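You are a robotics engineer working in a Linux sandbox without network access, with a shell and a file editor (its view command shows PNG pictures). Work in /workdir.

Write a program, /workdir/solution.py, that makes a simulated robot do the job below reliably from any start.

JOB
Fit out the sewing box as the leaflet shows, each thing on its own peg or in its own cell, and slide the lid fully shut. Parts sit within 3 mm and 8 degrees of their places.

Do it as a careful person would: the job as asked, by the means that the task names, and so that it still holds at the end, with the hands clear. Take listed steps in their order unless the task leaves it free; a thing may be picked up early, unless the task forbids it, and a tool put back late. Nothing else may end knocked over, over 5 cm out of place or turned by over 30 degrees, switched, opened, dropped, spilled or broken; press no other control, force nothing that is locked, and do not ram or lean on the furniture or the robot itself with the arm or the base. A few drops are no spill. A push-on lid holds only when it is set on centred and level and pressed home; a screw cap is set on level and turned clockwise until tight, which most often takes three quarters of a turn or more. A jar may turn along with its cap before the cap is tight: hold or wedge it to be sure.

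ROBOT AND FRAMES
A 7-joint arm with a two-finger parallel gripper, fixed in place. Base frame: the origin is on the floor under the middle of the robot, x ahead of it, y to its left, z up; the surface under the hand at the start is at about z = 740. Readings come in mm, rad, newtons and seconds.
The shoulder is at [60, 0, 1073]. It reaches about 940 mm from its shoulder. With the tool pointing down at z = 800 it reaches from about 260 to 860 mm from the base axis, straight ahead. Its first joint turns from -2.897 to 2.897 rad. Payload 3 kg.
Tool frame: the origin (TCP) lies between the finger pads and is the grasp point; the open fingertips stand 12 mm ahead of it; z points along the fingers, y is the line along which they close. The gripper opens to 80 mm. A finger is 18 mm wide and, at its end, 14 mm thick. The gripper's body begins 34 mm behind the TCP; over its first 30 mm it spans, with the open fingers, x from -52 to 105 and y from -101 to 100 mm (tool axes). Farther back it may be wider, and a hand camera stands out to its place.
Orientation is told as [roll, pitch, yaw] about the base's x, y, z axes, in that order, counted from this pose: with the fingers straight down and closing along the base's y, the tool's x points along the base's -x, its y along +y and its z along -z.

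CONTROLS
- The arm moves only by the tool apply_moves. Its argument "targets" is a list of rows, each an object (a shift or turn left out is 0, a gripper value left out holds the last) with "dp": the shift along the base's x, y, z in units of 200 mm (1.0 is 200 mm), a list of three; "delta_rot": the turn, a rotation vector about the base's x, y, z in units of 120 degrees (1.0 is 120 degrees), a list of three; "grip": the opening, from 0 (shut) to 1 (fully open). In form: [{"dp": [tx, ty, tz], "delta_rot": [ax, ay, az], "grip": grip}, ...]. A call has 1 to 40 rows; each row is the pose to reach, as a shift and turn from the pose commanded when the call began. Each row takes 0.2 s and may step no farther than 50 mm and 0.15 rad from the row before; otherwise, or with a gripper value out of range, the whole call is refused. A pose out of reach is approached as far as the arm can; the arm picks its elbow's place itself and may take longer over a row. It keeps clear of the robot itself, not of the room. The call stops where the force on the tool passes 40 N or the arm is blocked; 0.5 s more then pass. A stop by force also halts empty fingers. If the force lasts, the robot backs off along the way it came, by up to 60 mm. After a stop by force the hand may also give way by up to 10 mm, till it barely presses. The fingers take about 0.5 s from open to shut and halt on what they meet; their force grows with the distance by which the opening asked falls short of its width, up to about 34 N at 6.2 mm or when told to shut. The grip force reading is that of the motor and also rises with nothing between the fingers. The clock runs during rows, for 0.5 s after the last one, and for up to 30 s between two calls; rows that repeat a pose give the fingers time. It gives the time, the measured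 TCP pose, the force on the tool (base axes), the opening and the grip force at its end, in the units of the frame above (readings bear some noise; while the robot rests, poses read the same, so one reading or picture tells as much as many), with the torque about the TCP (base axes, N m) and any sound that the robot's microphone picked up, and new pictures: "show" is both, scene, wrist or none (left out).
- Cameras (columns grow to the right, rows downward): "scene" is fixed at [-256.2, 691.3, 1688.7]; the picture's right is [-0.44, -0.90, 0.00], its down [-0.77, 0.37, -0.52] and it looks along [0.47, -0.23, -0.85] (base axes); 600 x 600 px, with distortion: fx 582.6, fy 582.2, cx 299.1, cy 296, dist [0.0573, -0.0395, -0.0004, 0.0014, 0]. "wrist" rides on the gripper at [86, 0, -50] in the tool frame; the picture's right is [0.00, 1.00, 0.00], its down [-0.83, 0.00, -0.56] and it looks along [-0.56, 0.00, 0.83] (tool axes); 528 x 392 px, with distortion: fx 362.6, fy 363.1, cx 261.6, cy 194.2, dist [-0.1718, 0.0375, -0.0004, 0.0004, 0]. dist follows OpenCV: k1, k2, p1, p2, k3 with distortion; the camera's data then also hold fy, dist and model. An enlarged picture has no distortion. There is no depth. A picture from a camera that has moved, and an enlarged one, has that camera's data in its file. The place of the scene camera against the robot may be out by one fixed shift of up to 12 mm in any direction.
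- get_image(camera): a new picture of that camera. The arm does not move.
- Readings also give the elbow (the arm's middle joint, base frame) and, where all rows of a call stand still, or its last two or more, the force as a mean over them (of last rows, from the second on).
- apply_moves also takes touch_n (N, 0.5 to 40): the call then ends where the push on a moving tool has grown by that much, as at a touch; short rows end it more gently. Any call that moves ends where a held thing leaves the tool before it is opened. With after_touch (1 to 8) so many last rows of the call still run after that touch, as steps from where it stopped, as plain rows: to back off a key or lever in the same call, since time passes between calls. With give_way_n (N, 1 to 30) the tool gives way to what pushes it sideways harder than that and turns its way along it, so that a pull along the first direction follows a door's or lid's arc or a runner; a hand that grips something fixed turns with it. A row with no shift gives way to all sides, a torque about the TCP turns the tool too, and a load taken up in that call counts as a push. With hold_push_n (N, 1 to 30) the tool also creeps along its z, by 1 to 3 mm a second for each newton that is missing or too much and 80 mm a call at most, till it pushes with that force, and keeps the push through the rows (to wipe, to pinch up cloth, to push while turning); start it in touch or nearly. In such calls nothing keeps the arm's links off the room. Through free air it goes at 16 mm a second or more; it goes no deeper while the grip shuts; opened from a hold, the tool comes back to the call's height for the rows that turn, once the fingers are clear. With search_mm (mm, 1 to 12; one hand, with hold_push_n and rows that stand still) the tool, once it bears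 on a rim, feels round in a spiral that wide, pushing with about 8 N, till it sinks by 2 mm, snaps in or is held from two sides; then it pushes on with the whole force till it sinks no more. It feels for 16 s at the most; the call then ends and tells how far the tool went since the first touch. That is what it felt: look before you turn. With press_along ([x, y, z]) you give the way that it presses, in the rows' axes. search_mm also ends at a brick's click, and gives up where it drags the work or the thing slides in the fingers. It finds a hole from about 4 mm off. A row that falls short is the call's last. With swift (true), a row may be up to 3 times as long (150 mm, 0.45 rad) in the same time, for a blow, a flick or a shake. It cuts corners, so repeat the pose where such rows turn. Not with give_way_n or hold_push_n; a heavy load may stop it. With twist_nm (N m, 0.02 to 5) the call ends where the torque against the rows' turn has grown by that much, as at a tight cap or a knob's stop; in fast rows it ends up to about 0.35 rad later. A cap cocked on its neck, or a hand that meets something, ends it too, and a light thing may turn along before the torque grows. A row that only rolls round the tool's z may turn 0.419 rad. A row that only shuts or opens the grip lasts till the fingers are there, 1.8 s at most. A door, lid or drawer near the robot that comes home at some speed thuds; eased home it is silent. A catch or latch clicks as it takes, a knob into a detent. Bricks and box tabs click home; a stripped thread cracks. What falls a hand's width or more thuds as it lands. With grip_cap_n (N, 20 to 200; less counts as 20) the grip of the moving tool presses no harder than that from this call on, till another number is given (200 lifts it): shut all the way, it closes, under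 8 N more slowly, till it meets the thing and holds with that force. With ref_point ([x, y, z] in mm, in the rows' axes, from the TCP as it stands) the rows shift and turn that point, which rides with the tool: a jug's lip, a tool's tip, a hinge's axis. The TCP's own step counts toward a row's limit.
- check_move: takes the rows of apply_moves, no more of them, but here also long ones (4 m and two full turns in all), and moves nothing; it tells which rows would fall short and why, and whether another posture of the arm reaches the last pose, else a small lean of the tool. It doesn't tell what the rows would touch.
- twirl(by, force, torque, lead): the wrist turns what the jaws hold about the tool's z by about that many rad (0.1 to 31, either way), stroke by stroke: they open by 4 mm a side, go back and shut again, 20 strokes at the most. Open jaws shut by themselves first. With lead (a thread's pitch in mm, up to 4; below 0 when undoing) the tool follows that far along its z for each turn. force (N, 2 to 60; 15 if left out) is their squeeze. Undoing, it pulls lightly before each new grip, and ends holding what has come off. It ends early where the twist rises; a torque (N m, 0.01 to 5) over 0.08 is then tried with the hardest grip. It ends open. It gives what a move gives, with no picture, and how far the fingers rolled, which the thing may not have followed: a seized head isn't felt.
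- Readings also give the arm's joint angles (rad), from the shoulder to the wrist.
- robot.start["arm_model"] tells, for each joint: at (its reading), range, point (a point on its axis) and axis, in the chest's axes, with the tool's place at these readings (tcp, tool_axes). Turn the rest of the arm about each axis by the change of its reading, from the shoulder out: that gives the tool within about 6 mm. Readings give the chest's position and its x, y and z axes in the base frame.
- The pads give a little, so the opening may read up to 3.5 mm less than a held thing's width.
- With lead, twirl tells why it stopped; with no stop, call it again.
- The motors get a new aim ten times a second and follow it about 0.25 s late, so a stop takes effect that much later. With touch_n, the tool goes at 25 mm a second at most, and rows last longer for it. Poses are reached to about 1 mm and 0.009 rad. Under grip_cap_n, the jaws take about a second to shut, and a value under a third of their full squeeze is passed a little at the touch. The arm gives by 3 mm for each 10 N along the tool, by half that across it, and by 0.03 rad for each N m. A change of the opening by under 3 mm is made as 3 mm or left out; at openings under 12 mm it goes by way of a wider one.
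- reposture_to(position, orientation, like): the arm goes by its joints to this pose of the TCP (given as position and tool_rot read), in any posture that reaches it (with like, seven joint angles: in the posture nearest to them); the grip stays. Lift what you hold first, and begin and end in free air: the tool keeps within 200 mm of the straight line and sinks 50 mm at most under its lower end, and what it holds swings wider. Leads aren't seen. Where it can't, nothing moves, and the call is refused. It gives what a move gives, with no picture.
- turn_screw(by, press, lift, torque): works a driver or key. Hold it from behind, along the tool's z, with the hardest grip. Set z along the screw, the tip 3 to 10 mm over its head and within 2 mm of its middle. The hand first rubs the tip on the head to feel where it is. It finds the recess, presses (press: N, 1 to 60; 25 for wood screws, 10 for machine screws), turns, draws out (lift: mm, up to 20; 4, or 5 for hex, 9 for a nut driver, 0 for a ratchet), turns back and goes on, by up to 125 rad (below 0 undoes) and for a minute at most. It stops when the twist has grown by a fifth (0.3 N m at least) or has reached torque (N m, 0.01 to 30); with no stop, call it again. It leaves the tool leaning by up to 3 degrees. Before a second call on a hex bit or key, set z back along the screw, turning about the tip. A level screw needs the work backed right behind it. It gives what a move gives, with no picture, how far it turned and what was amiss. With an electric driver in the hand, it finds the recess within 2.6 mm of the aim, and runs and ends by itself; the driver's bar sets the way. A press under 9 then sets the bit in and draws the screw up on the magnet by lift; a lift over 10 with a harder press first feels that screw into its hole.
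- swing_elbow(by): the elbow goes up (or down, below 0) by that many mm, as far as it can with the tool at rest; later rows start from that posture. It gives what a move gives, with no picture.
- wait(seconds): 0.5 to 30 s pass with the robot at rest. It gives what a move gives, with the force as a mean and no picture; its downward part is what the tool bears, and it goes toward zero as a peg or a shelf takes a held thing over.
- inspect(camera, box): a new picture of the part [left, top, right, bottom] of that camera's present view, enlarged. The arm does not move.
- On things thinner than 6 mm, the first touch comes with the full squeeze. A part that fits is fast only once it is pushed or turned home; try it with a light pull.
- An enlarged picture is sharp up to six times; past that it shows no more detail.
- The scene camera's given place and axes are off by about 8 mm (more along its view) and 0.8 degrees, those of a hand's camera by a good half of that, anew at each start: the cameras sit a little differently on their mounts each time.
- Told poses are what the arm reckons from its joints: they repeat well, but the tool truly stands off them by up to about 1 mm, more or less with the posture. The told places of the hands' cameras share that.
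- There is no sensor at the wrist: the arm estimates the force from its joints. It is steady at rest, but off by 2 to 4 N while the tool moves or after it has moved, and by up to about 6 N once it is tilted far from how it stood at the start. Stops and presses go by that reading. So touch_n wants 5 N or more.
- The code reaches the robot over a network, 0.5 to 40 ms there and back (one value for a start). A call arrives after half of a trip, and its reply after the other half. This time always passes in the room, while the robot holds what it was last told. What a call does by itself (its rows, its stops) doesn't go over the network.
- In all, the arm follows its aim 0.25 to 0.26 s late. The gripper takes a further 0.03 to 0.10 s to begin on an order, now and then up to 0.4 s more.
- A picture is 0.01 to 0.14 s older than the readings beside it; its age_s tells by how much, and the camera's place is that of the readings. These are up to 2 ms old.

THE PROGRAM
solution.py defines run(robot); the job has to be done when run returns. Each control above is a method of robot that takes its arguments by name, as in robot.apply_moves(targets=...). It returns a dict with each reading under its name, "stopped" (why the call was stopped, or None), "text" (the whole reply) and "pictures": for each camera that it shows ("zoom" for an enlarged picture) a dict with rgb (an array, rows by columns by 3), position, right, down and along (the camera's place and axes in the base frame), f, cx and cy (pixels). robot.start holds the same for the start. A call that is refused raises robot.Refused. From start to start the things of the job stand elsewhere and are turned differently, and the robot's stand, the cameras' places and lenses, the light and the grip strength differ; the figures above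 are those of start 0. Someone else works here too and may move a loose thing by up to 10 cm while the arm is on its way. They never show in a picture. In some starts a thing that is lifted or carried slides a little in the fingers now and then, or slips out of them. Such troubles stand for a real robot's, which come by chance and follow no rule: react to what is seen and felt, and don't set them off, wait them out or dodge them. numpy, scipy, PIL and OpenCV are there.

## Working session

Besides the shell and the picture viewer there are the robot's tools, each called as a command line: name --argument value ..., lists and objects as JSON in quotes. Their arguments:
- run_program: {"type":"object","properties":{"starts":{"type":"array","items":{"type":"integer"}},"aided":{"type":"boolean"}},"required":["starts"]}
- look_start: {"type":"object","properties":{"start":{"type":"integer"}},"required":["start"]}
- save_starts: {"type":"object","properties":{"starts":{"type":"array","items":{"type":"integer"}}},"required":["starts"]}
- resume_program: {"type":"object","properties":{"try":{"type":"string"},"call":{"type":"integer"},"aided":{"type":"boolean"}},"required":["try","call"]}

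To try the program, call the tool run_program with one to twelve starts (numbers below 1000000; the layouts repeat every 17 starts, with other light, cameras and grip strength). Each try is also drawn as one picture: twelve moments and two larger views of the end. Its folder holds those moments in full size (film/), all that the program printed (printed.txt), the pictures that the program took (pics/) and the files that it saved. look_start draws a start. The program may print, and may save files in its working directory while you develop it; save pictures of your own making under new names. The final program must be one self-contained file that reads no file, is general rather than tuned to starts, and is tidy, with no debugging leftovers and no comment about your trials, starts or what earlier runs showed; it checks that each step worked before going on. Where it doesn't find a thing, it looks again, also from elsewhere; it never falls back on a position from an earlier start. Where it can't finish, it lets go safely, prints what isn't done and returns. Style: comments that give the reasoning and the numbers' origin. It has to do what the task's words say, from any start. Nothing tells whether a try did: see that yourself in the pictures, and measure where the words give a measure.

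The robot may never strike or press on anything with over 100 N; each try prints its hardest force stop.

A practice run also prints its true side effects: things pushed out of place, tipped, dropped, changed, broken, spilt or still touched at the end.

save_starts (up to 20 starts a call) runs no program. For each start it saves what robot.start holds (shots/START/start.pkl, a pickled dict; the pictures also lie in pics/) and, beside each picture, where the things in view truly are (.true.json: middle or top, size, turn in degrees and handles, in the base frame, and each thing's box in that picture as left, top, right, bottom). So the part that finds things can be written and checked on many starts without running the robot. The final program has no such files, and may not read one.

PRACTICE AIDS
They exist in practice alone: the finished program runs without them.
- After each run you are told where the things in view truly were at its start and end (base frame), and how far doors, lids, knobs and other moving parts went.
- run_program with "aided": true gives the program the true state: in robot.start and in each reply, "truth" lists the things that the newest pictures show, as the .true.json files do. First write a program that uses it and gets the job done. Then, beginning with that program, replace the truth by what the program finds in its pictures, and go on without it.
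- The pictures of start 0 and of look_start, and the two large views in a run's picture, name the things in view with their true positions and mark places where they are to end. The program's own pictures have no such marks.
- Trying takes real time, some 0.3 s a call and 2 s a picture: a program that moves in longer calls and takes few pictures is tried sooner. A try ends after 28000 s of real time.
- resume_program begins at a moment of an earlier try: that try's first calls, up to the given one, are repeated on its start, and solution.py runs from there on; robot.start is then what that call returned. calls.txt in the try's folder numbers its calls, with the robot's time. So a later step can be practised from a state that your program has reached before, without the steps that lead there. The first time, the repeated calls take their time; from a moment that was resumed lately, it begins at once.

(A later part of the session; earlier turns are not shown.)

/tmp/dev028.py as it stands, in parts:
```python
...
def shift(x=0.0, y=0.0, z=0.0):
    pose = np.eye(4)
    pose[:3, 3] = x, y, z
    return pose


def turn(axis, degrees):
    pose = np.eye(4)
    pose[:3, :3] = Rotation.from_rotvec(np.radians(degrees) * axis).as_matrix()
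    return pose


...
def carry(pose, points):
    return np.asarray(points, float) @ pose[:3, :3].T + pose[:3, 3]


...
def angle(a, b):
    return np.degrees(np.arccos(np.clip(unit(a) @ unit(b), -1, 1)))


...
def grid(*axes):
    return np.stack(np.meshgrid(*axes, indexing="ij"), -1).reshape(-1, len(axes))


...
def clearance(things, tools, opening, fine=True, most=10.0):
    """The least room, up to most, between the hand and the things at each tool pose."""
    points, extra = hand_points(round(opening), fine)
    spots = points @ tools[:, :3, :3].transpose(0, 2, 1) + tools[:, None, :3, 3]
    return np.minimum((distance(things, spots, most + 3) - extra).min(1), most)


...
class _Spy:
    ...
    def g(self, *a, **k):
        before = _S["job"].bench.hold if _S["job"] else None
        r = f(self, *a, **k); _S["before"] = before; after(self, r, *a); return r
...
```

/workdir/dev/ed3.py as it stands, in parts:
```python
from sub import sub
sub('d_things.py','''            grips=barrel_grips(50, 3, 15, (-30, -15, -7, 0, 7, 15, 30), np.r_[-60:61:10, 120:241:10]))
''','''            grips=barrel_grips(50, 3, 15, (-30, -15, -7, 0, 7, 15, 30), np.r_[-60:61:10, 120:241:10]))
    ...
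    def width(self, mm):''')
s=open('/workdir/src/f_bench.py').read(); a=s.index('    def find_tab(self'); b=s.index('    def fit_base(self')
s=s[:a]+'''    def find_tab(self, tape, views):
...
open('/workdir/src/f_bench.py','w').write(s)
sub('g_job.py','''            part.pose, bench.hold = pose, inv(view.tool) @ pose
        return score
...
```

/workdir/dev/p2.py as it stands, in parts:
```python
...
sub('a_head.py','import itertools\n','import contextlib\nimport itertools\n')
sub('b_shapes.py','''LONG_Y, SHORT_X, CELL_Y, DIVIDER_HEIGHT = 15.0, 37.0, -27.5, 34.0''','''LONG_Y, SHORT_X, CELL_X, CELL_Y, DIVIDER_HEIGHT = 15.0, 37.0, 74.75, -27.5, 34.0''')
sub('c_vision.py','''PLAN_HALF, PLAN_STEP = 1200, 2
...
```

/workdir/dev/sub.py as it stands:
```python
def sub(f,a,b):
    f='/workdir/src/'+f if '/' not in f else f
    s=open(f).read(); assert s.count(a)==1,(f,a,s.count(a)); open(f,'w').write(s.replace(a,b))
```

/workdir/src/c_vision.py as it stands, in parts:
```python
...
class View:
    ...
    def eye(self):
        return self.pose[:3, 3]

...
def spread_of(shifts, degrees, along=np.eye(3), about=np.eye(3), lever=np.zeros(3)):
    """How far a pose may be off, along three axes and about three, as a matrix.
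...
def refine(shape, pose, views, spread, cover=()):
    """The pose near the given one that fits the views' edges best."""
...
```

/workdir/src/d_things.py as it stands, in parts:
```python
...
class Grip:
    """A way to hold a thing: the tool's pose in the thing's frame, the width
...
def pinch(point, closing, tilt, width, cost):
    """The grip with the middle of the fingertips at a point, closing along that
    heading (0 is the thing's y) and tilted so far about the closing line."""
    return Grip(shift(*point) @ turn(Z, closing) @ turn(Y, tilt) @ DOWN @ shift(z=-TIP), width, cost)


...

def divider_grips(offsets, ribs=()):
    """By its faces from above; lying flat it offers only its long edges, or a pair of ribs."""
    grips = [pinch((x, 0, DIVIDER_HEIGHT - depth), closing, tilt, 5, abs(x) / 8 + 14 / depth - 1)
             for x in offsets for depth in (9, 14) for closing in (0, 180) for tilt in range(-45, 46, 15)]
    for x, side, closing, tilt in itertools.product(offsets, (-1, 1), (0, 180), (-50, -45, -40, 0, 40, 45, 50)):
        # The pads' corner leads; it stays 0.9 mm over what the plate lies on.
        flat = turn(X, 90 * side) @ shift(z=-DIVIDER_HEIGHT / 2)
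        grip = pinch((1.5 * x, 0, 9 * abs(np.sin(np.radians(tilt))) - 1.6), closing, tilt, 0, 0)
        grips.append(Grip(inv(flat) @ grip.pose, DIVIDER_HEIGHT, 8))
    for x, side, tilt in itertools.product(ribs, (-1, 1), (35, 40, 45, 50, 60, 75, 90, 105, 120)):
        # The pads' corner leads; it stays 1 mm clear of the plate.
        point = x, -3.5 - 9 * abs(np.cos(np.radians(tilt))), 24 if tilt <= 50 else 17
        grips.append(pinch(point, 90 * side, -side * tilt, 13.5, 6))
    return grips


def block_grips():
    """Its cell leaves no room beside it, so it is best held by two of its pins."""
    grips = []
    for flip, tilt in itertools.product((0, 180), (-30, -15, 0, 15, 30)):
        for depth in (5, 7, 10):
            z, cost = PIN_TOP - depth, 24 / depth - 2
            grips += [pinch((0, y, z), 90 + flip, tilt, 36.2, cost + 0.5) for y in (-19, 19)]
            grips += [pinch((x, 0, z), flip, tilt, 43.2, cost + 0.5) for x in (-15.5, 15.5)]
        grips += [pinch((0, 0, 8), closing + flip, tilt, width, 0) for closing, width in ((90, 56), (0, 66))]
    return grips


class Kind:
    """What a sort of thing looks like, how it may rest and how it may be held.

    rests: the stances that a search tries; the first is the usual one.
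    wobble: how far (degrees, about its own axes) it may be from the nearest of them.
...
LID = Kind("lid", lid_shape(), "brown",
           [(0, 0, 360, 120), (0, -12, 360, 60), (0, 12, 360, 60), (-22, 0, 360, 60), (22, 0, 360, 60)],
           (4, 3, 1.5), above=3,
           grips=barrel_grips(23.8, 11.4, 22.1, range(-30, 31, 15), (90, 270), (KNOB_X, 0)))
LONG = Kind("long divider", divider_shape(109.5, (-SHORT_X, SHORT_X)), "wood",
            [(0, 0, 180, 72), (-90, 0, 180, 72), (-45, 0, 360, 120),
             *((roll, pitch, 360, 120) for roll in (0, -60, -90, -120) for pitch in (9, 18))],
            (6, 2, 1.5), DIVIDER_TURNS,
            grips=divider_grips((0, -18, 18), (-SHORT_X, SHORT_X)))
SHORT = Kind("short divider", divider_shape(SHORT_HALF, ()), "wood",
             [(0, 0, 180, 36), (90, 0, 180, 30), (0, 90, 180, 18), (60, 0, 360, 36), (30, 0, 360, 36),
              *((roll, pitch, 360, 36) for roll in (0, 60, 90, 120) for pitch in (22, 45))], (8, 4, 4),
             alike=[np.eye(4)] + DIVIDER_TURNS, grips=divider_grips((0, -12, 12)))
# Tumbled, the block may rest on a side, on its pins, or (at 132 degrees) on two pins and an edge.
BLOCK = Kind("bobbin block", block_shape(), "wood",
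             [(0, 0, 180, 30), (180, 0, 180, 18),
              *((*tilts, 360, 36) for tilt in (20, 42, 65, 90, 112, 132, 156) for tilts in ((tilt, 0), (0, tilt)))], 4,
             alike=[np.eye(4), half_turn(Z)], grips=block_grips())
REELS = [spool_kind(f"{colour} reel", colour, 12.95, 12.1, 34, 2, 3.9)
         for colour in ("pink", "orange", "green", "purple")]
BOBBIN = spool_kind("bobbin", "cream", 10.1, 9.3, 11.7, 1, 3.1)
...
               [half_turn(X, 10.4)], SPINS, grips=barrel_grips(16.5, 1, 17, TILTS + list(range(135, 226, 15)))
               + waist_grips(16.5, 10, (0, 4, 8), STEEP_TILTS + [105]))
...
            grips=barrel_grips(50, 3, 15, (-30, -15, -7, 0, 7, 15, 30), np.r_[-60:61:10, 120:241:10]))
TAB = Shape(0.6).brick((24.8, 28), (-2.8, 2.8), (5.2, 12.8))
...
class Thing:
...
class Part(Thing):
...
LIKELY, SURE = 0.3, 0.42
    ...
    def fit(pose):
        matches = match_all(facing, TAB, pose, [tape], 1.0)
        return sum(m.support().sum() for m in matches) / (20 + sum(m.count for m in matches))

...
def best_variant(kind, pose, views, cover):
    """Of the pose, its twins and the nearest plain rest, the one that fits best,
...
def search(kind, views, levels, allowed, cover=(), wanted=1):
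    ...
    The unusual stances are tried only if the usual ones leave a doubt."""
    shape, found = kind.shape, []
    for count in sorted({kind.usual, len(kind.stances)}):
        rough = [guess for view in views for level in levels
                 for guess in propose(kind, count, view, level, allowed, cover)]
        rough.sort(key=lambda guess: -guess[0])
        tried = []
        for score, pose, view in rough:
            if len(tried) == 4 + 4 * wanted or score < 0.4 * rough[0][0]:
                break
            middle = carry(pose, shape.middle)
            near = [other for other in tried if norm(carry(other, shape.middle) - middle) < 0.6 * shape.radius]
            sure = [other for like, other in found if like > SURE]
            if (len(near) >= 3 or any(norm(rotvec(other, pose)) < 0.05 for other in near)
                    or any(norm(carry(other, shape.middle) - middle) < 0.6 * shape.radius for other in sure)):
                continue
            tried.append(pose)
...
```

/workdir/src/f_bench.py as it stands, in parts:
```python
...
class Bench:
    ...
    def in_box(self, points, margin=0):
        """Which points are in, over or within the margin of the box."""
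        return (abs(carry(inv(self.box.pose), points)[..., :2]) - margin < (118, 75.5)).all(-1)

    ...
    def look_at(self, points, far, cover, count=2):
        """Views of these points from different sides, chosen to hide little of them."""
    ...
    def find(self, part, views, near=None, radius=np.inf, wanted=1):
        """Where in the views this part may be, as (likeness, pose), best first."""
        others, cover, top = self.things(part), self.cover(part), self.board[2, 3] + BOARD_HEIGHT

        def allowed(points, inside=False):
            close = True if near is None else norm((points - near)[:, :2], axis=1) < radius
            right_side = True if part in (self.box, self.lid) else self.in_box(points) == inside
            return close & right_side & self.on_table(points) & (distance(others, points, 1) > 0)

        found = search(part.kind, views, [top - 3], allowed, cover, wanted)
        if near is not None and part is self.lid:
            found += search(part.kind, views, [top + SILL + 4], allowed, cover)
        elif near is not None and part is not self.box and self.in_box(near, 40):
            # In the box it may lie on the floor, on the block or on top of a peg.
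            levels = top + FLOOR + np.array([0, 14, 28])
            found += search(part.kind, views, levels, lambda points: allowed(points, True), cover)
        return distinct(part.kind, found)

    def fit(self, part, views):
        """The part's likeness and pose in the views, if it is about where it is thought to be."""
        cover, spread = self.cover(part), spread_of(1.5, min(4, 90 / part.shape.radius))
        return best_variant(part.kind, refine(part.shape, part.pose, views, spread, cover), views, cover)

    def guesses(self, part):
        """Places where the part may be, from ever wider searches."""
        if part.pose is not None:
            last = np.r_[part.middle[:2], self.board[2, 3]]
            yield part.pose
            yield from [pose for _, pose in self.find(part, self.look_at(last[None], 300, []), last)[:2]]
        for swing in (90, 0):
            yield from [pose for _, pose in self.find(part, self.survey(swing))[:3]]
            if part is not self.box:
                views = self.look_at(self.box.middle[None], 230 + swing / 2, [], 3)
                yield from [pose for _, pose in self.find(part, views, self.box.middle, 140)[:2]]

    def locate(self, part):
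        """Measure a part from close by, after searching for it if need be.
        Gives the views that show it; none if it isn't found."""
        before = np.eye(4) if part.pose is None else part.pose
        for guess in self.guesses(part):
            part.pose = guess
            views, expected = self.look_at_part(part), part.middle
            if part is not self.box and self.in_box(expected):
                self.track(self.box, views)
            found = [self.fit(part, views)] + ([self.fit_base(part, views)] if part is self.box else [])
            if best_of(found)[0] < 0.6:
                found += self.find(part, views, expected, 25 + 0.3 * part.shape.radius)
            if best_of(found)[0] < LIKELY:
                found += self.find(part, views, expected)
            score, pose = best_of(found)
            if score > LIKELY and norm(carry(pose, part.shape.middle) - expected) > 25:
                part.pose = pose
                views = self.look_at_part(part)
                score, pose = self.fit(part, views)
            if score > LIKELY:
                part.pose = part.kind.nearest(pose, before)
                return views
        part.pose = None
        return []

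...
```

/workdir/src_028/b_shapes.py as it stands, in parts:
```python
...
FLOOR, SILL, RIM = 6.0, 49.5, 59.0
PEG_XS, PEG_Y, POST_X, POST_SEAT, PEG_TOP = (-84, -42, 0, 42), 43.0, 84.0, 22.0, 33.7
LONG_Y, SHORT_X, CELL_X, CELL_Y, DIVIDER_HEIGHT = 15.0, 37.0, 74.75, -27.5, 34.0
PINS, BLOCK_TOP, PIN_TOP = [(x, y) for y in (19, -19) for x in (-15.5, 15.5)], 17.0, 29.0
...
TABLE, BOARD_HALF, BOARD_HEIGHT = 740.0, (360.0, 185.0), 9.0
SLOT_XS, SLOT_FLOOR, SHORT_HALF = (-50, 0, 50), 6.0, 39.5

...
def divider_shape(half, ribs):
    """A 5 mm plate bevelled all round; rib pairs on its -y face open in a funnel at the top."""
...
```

```bash
cd /workdir/dev && cat > e1.py <<'E'
from sub import sub
D,F,G='d_things.py','f_bench.py','g_job.py'
sub(D,'if len(tried) == 4 + 4 * wanted or','if len(tried) == 4 * (len(levels) + wanted) or')
sub(F,'''            # In the box it may lie on the floor, on the block or on top of a peg.
            levels = top + FLOOR + np.array([0, 14, 28])
''','''            # In the box it may lie on the floor, on the block or on top of a peg; a big thing on the rim too.
            levels = top + np.linspace(FLOOR, RIM if part.shape.radius > 40 else PEG_TOP, 3)
''')
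sub(F,'''        """The part's likeness and pose in the views, if it is about where it is thought to be."""
        cover, spread = self.cover(part), spread_of(1.5, min(4, 90 / part.shape.radius))
        return best_variant(part.kind, refine(part.shape, part.pose, views, spread, cover), views, cover)
''','''        """The part's likeness and pose in the views, if it is about where it is thought to be."""
        cover, spread = self.cover(part), spread_of(1.5, min(4, 90 / part.shape.radius))
        return best_variant(part.kind, refine(part.shape, part.pose, views, spread, cover), views, cover)

    def confirm(self, part, views):
        """The fit of a pose that came from other views, and so is no chance fit of these.  In the
        box that earns it a bonus: among its own colours a true thing shows a likeness of only 0.25."""
        score, pose = self.fit(part, views)
        return score * (1.35 if part not in (self.box, self.lid) and self.in_box(part.middle) else 1), pose
''')
sub(F,'''            yield part.pose
            yield from''','''            yield part.pose
            if part is not self.box and self.in_box(last, 10):
                # What falls over the box stays near, but its walls hide much.
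                around = last + grid([-25, 25], [-25, 25], [FLOOR + 20])
                views = self.look_at(around, 170 + part.shape.radius, self.cover(part), 3)
                yield from [pose for _, pose in self.find(part, views, last, 55)[:3]]
            yield from''')
sub(F,'found = [self.fit(part, views)] + (','found = [self.confirm(part, views)] + (')
sub(F,'''                score, pose = self.fit(part, views)
            if score > LIKELY:''','''                score, pose = self.confirm(part, views)
            if score > LIKELY:''')

sub(D,'''def divider_grips(offsets, ribs=()):
    """By its faces from above; lying flat it offers only its long edges, or a pair of ribs."""
    grips = [pinch((x, 0, DIVIDER_HEIGHT - depth), closing, tilt, 5, abs(x) / 8 + 14 / depth - 1)
             for x in offsets for depth in (9, 14) for closing in (0, 180) for tilt in range(-45, 46, 15)]
    for x, side, closing, tilt in itertools.product(offsets, (-1, 1), (0, 180), (-50, -45, -40, 0, 40, 45, 50)):
        # The pads' corner leads; it stays 0.9 mm over what the plate lies on.
        flat = turn(X, 90 * side) @ shift(z=-DIVIDER_HEIGHT / 2)
        grip = pinch((1.5 * x, 0, 9 * abs(np.sin(np.radians(tilt))) - 1.6), closing, tilt, 0, 0)
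        grips.append(Grip(inv(flat) @ grip.pose, DIVIDER_HEIGHT, 8))
''','''def divider_grips(half, offsets, ribs=()):
    """By its faces from above, or at a top corner if it stands on end.
    Lying flat it offers only its long edges, or a pair of ribs."""
    grips = [pinch((x, 0, DIVIDER_HEIGHT - depth), closing, tilt, 5, abs(x) / 8 + 14 / depth - 1)
             for x in offsets for depth in (9, 14) for closing in (0, 180) for tilt in range(-45, 46, 15)]
    for end, side, tilt in itertools.product((-1, 1), (-1, 1), (35, 45, 55)):
        grips.append(pinch((end * (half - 16), 0, 20), 90 - 90 * side, end * side * tilt, 5, half / 10))
    for x, side, closing, tilt, past in itertools.product(
            np.linspace(-0.7, 0.7, 7) * half, (-1, 1), (0, 180), (-50, -45, -40, -20, 0, 20, 40, 45, 50), (1.6, 5)):
        # The pads' corner leads, past the plate's middle; at 1.6 mm it stays clear of what the plate lies on.
        flat = turn(X, 90 * side) @ shift(z=-DIVIDER_HEIGHT / 2)
        grip = pinch((x, 0, 9 * abs(np.sin(np.radians(tilt))) - past), closing, tilt, 0, 0)
        grips.append(Grip(inv(flat) @ grip.pose, DIVIDER_HEIGHT, 9 - past + abs(x) / 25))
''')
sub(D,'divider_grips((0, -18, 18), (','divider_grips(LONG_HALF, (0, -18, 18), (')
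sub(D,'divider_shape(109.5, (','divider_shape(LONG_HALF, (')
sub(D,'divider_grips((0, -12, 12))','divider_grips(SHORT_HALF, (0, -12, 12))')
sub('b_shapes.py','SLOT_XS, SLOT_FLOOR, SHORT_HALF = (-50, 0, 50), 6.0, 39.5','SLOT_XS, SLOT_FLOOR, SHORT_HALF, LONG_HALF = (-50, 0, 50), 6.0, 39.5, 109.5')
sub(D,'''    """Its cell leaves no room beside it, so it is best held by two of its pins."""''',
'''    """Its cell leaves no room beside it, so it is best held by two of its pins.
    Tumbled, it is taken near an edge: across, from any side, or by its faces between the pins."""''')
sub(D,'''((90, 56), (0, 66))]
    return grips''','''((90, 56), (0, 66))]
    for closing, half, width in ((0, 28, 66), (90, 33, 56), (180, 28, 66), (270, 33, 56)):
        ends = carry(turn(Z, closing), [(side * (half - 12), 0, BLOCK_TOP / 2) for side in (1, -1)])
        grips += [pinch(ends[int(tilt < 0)], closing, tilt, width, 2) for tilt in range(-165, 181, 15)]
        on_edge = shift(*ends[0]) @ turn(Z, closing) @ turn(Y, 90)
        grips += [Grip(on_edge @ pinch((0, 0, 0), flip, tilt, 0, 0).pose, BLOCK_TOP, 3)
                  for flip in (90, 270) for tilt in (-20, 0, 20)]
    return grips''')
sub(D,'(-30, -15, -7, 0, 7, 15, 30), np.r_[-60','(-45, -30, -15, -7, 0, 7, 15, 30, 45), np.r_[-60')
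E
python3 e1.py && cat > t3.py <<'E'
from rp import *
from collections import Counter
for k in (LID,LONG,SHORT,BLOCK,REELS[0],BOBBIN,THIMBLE,TAPE,CUSHION):
    t=time.time(); r=np.array([clearance([Thing(k.shape,np.eye(4))],g.pose[None],g.width+6)[0] for g in k.grips])
    bad=[(round(angle(g.pose[:3,2],-Z)),g.width,round(x)) for g,x in zip(k.grips,r) if x<0.5]
    print(k.name,len(k.grips),len(bad),f'{time.time()-t:.1f}s',sorted(Counter((a,w) for a,w,x in bad).items())[:14],min(r).round(1))
E
OMP_NUM_THREADS=1 timeout 500 python3 t3.py
```

```text
lid 50 0 0.0s [] 0.6
long divider 636 200 0.4s [((15, 5), 4), ((30, 5), 16), ((45, 5), 24), ((90, 34.0), 156)] -5.5
short divider 600 0 0.2s [] 2.8
bobbin block 260 32 0.2s [((15, 36.2), 8), ((15, 43.2), 8), ((30, 36.2), 8), ((30, 43.2), 8)] -2.5
pink reel 143 0 0.1s [] 3.0
bobbin 143 0 0.1s [] 2.9
thimble 234 0 0.1s [] 2.2
tape measure 1170 0 0.6s [] 3.0
pincushion 55 0 0.0s [] 3.2
```

```bash
cd /workdir && ls && wc -l src/*.py && cat build.py && diff -r src src_028 | head -300
```

```text
build.py
dev
exp
meas
mont.py
pics
runs
shots
solution.py
src
src_016
src_017
src_019
src_028
start0
trace.txt
v
    88 src/a_head.py
   283 src/b_shapes.py
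   335 src/c_vision.py
   418 src/d_things.py
   252 src/e_arm.py
   373 src/f_bench.py
   598 src/g_job.py
  2347 total
import sys,glob
s=''.join(open(f).read() for f in sorted(glob.glob('/workdir/src/*.py')))
if len(sys.argv)>1:
    s+='\n_ONLY = %s\n'%(sys.argv[2] if len(sys.argv)>2 else None)+open('/workdir/dev/trace.py').read()
    for f in sys.argv[3:]: s+=open(f).read()
compile(s,'solution.py','exec'); open('/workdir/solution.py','w').write(s); print(len(s.split('\n')),'lines')
diff -r src/b_shapes.py src_028/b_shapes.py
186c186
< SLOT_XS, SLOT_FLOOR, SHORT_HALF, LONG_HALF = (-50, 0, 50), 6.0, 39.5, 109.5
---
> SLOT_XS, SLOT_FLOOR, SHORT_HALF = (-50, 0, 50), 6.0, 39.5
diff -r src/c_vision.py src_028/c_vision.py
152d151
<                 share *= 1 - self.plain_felt(share)
161,167d159
< 
<     def plain_felt(self, cream):
<         """The felt in the box is cream too: patches wider than a bobbin, where their brightness is even."""
<         size = 2 * round(15 * self.scale(self.meet(self.centre[None], TABLE)[0])) + 1
<         felt = cv2.morphologyEx(cv2.medianBlur(np.uint8(cream > 0.5), 7), cv2.MORPH_OPEN, np.ones((size, size)))
<         grey = cv2.GaussianBlur(self.rgb[..., 1], (0, 0), 1.2)
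<         return felt * ramp(abs(grey / (cv2.medianBlur(grey, size) + 0.5) - 1), 0.12, 0.06)
diff -r src/d_things.py src_028/d_things.py
4,7c4,7
<     """Turns in which a thing may rest, from (roll, pitch, sweep, count): rolled so about x,
<     pitched about y, and then turned to count headings over sweep degrees."""
<     return [turn(Z, sweep * i / count) @ turn(Y, pitch) @ turn(X, roll)
<             for roll, pitch, sweep, count in rests for i in range(count)]
---
>     """Turns in which a thing may rest, from (axis, tilt, sweep, count): tilted so
>     about that axis, then turned to count headings over sweep degrees."""
>     return [turn(Z, sweep * i / count) @ turn(axis, tilt)
>             for axis, tilt, sweep, count in rests for i in range(count)]
55,57c55,56
< def divider_grips(half, offsets, ribs=()):
<     """By its faces from above, or at a top corner if it stands on end.
<     Lying flat it offers only its long edges, or a pair of ribs."""
---
> def divider_grips(offsets, ribs=()):
>     """By its faces from above; lying flat it offers only its long edges, or a pair of ribs."""
60,64c59,60
<     for end, side, tilt in itertools.product((-1, 1), (-1, 1), (35, 45, 55)):
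<         grips.append(pinch((end * (half - 16), 0, 20), 90 - 90 * side, end * side * tilt, 5, half / 10))
<     for x, side, closing, tilt, past in itertools.product(
<             np.linspace(-0.7, 0.7, 7) * half, (-1, 1), (0, 180), (-50, -45, -40, -20, 0, 20, 40, 45, 50), (1.6, 5)):
<         # The pads' corner leads, past the plate's middle; at 1.6 mm it stays clear of what the plate lies on.
---
>     for x, side, closing, tilt in itertools.product(offsets, (-1, 1), (0, 180), (-50, -45, -40, 0, 40, 45, 50)):
>         # The pads' corner leads; it stays 0.9 mm over what the plate lies on.
66,67c62,63
<         grip = pinch((x, 0, 9 * abs(np.sin(np.radians(tilt))) - past), closing, tilt, 0, 0)
<         grips.append(Grip(inv(flat) @ grip.pose, DIVIDER_HEIGHT, 9 - past + abs(x) / 25))
---
>         grip = pinch((1.5 * x, 0, 9 * abs(np.sin(np.radians(tilt))) - 1.6), closing, tilt, 0, 0)
>         grips.append(Grip(inv(flat) @ grip.pose, DIVIDER_HEIGHT, 8))
76,77c72
<     """Its cell leaves no room beside it, so it is best held by two of its pins.
<     Tumbled, it is taken near an edge: across, from any side, or by its faces between the pins."""
---
>     """Its cell leaves no room beside it, so it is best held by two of its pins."""
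85,90d79
<     for closing, half, width in ((0, 28, 66), (90, 33, 56), (180, 28, 66), (270, 33, 56)):
<         ends = carry(turn(Z, closing), [(side * (half - 12), 0, BLOCK_TOP / 2) for side in (1, -1)])
<         grips += [pinch(ends[int(tilt < 0)], closing, tilt, width, 2) for tilt in range(-165, 181, 15)]
<         on_edge = shift(*ends[0]) @ turn(Z, closing) @ turn(Y, 90)
<         grips += [Grip(on_edge @ pinch((0, 0, 0), flip, tilt, 0, 0).pose, BLOCK_TOP, 3)
<                   for flip in (90, 270) for tilt in (-20, 0, 20)]
125,127c114,116
< UPRIGHT, LEANING = (0, 0, 0, 1), (20, 0, 360, 8)
< SPOOL_RESTS = [UPRIGHT, LEANING, (44, 0, 360, 12), (70, 0, 360, 12), (90, 0, 180, 12)]
< SPINS = stances((0, 0, 360, 24))
---
> UPRIGHT, LEANING = (X, 0, 0, 1), (X, 20, 360, 8)
> SPOOL_RESTS = [UPRIGHT, LEANING, (X, 44, 360, 12), (X, 70, 360, 12), (X, 90, 180, 12)]
> SPINS = stances((X, 0, 360, 24))
140,141c129,130
< BOX = Kind("box", box_shape(), "brown", [(0, 0, 180, 60)], (0.1, 0.1, 1.5), [half_turn(Z)], above=20)
< RACK = Kind("divider holder", rack_shape(), "wood", [(0, 0, 180, 45)], (1, 1, 2))
---
> BOX = Kind("box", box_shape(), "brown", [(X, 0, 180, 60)], (0.1, 0.1, 1.5), [half_turn(Z)], above=20)
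> RACK = Kind("divider holder", rack_shape(), "wood", [(X, 0, 180, 45)], (1, 1, 2))
144c133
<            [(0, 0, 360, 120), (0, -12, 360, 60), (0, 12, 360, 60), (-22, 0, 360, 60), (22, 0, 360, 60)],
---
>            [(X, 0, 360, 120), *((axis, s * tilt, 360, 60) for axis, tilt in ((Y, 12), (X, 22)) for s in (-1, 1))],
147,151c136,138
< LONG = Kind("long divider", divider_shape(LONG_HALF, (-SHORT_X, SHORT_X)), "wood",
<             [(0, 0, 180, 72), (-90, 0, 180, 72), (-45, 0, 360, 120),
<              *((roll, pitch, 360, 120) for roll in (0, -60, -90, -120) for pitch in (9, 18))],
<             (6, 2, 1.5), DIVIDER_TURNS,
<             grips=divider_grips(LONG_HALF, (0, -18, 18), (-SHORT_X, SHORT_X)))
---
> LONG = Kind("long divider", divider_shape(109.5, (-SHORT_X, SHORT_X)), "wood",
>             [(X, 0, 180, 72), (X, -90, 180, 72)], (6, 2, 1.5), DIVIDER_TURNS,
>             grips=divider_grips((0, -18, 18), (-SHORT_X, SHORT_X)))
153,159c140,142
<              [(0, 0, 180, 36), (90, 0, 180, 30), (0, 90, 180, 18), (60, 0, 360, 36), (30, 0, 360, 36),
<               *((roll, pitch, 360, 36) for roll in (0, 60, 90, 120) for pitch in (22, 45))], (8, 4, 4),
<              alike=[np.eye(4)] + DIVIDER_TURNS, grips=divider_grips(SHORT_HALF, (0, -12, 12)))
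< # Tumbled, the block may rest on a side, on its pins, or (at 132 degrees) on two pins and an edge.
< BLOCK = Kind("bobbin block", block_shape(), "wood",
<              [(0, 0, 180, 30), (180, 0, 180, 18),
<               *((*tilts, 360, 36) for tilt in (20, 42, 65, 90, 112, 132, 156) for tilts in ((tilt, 0), (0, tilt)))], 4,
---
>              [(X, 0, 180, 36), (X, 90, 180, 30), (Y, 90, 180, 18), (X, 60, 360, 36), (X, 30, 360, 36)], (8, 4, 4),
>              alike=[np.eye(4)] + DIVIDER_TURNS, grips=divider_grips((0, -12, 12)))
> BLOCK = Kind("bobbin block", block_shape(), "wood", [(X, 0, 180, 30)], 4,
164c147
< THIMBLE = Kind("thimble", thimble_shape(), "brass", [UPRIGHT, LEANING, (86, 0, 360, 24), (180, 0, 0, 1)], 7,
---
> THIMBLE = Kind("thimble", thimble_shape(), "brass", [UPRIGHT, LEANING, (X, 86, 360, 24), (X, 180, 0, 1)], 7,
168,169c151,152
< TAPE = Kind("tape measure", tape_shape(), "yellow", [UPRIGHT, LEANING, (90, 0, 180, 12)],
<             grips=barrel_grips(50, 3, 15, (-45, -30, -15, -7, 0, 7, 15, 30, 45), np.r_[-60:61:10, 120:241:10]))
---
> TAPE = Kind("tape measure", tape_shape(), "yellow", [UPRIGHT, LEANING, (X, 90, 180, 12)],
>             grips=barrel_grips(50, 3, 15, (-30, -15, -7, 0, 7, 15, 30), np.r_[-60:61:10, 120:241:10]))
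171,172c154,155
< CUSHION = Kind("pincushion", cushion_shape(), "red", [UPRIGHT, LEANING, (90, 0, 360, 16)], above=17,
<                alike=stances((0, 0, 360, 36)), grips=barrel_grips(49.6, 0, 13.7, TILTS))
---
> CUSHION = Kind("pincushion", cushion_shape(), "red", [UPRIGHT, LEANING, (X, 90, 360, 16)], above=17,
>                alike=stances((X, 0, 360, 36)), grips=barrel_grips(49.6, 0, 13.7, TILTS))
233,239d215
< def could_rest(shape, pose, others):
<     """Whether a thing at this pose is neither inside the others nor in mid-air, give or take a fit's error."""
<     points = carry(pose, shape.edges[:, :3])
<     borne = points[:, 2].min() < TABLE + BOARD_HEIGHT + 5 or distance(others, points - 4 * Z, 2).min() < 1
<     return borne and (distance(others, points, 1) < -1.5).mean() < 0.1
< 
< 
292,293c268
<     with its likeness.  The less likely ones have to fit clearly better, and one that
<     couldn't rest so counts for less; of the lid that isn't known, as the box's shape has no grooves."""
---
>     with its likeness.  The less likely ones have to fit clearly better."""
310,311c285,286
<             score, pose = max(score, level_score), level
<     return score * (1 if kind is LID or could_rest(shape, pose, cover) else 0.6), pose
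---
>             return max(score, level_score), level
>     return score, pose
324c299
<             if len(tried) == 4 * (len(levels) + wanted) or score < 0.4 * rough[0][0]:
---
>             if len(tried) == 4 + 4 * wanted or score < 0.4 * rough[0][0]:
diff -r src/f_bench.py src_028/f_bench.py
144,145c144,145
<             # In the box it may lie on the floor, on the block or on top of a peg; a big thing on the rim too.
<             levels = top + np.linspace(FLOOR, RIM if part.shape.radius > 40 else PEG_TOP, 3)
---
>             # In the box it may lie on the floor, on the block or on top of a peg.
>             levels = top + FLOOR + np.array([0, 14, 28])
154,159d153
<     def confirm(self, part, views):
<         """The fit of a pose that came from other views, and so is no chance fit of these.  In the
<         box that earns it a bonus: among its own colours a true thing shows a likeness of only 0.25."""
<         score, pose = self.fit(part, views)
<         return score * (1.35 if part not in (self.box, self.lid) and self.in_box(part.middle) else 1), pose
< 
165,169d158
<             if part is not self.box and self.in_box(last, 10):
<                 # What falls over the box stays near, but its walls hide much.
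<                 around = last + grid([-25, 25], [-25, 25], [FLOOR + 20])
<                 views = self.look_at(around, 170 + part.shape.radius, self.cover(part), 3)
<                 yield from [pose for _, pose in self.find(part, views, last, 55)[:3]]
186c175
<             found = [self.confirm(part, views)] + ([self.fit_base(part, views)] if part is self.box else [])
---
>             found = [self.fit(part, views)] + ([self.fit_base(part, views)] if part is self.box else [])
195c184
<                 score, pose = self.confirm(part, views)
---
>                 score, pose = self.fit(part, views)
205c194
<         tab, spins = grid([25.7, 27], [-2.2, 0, 2.2], [6.5, 9, 11.5]), stances((0, 0, 360, 180))
---
>         tab, spins = grid([25.7, 27], [-2.2, 0, 2.2], [6.5, 9, 11.5]), stances((X, 0, 360, 180))
```

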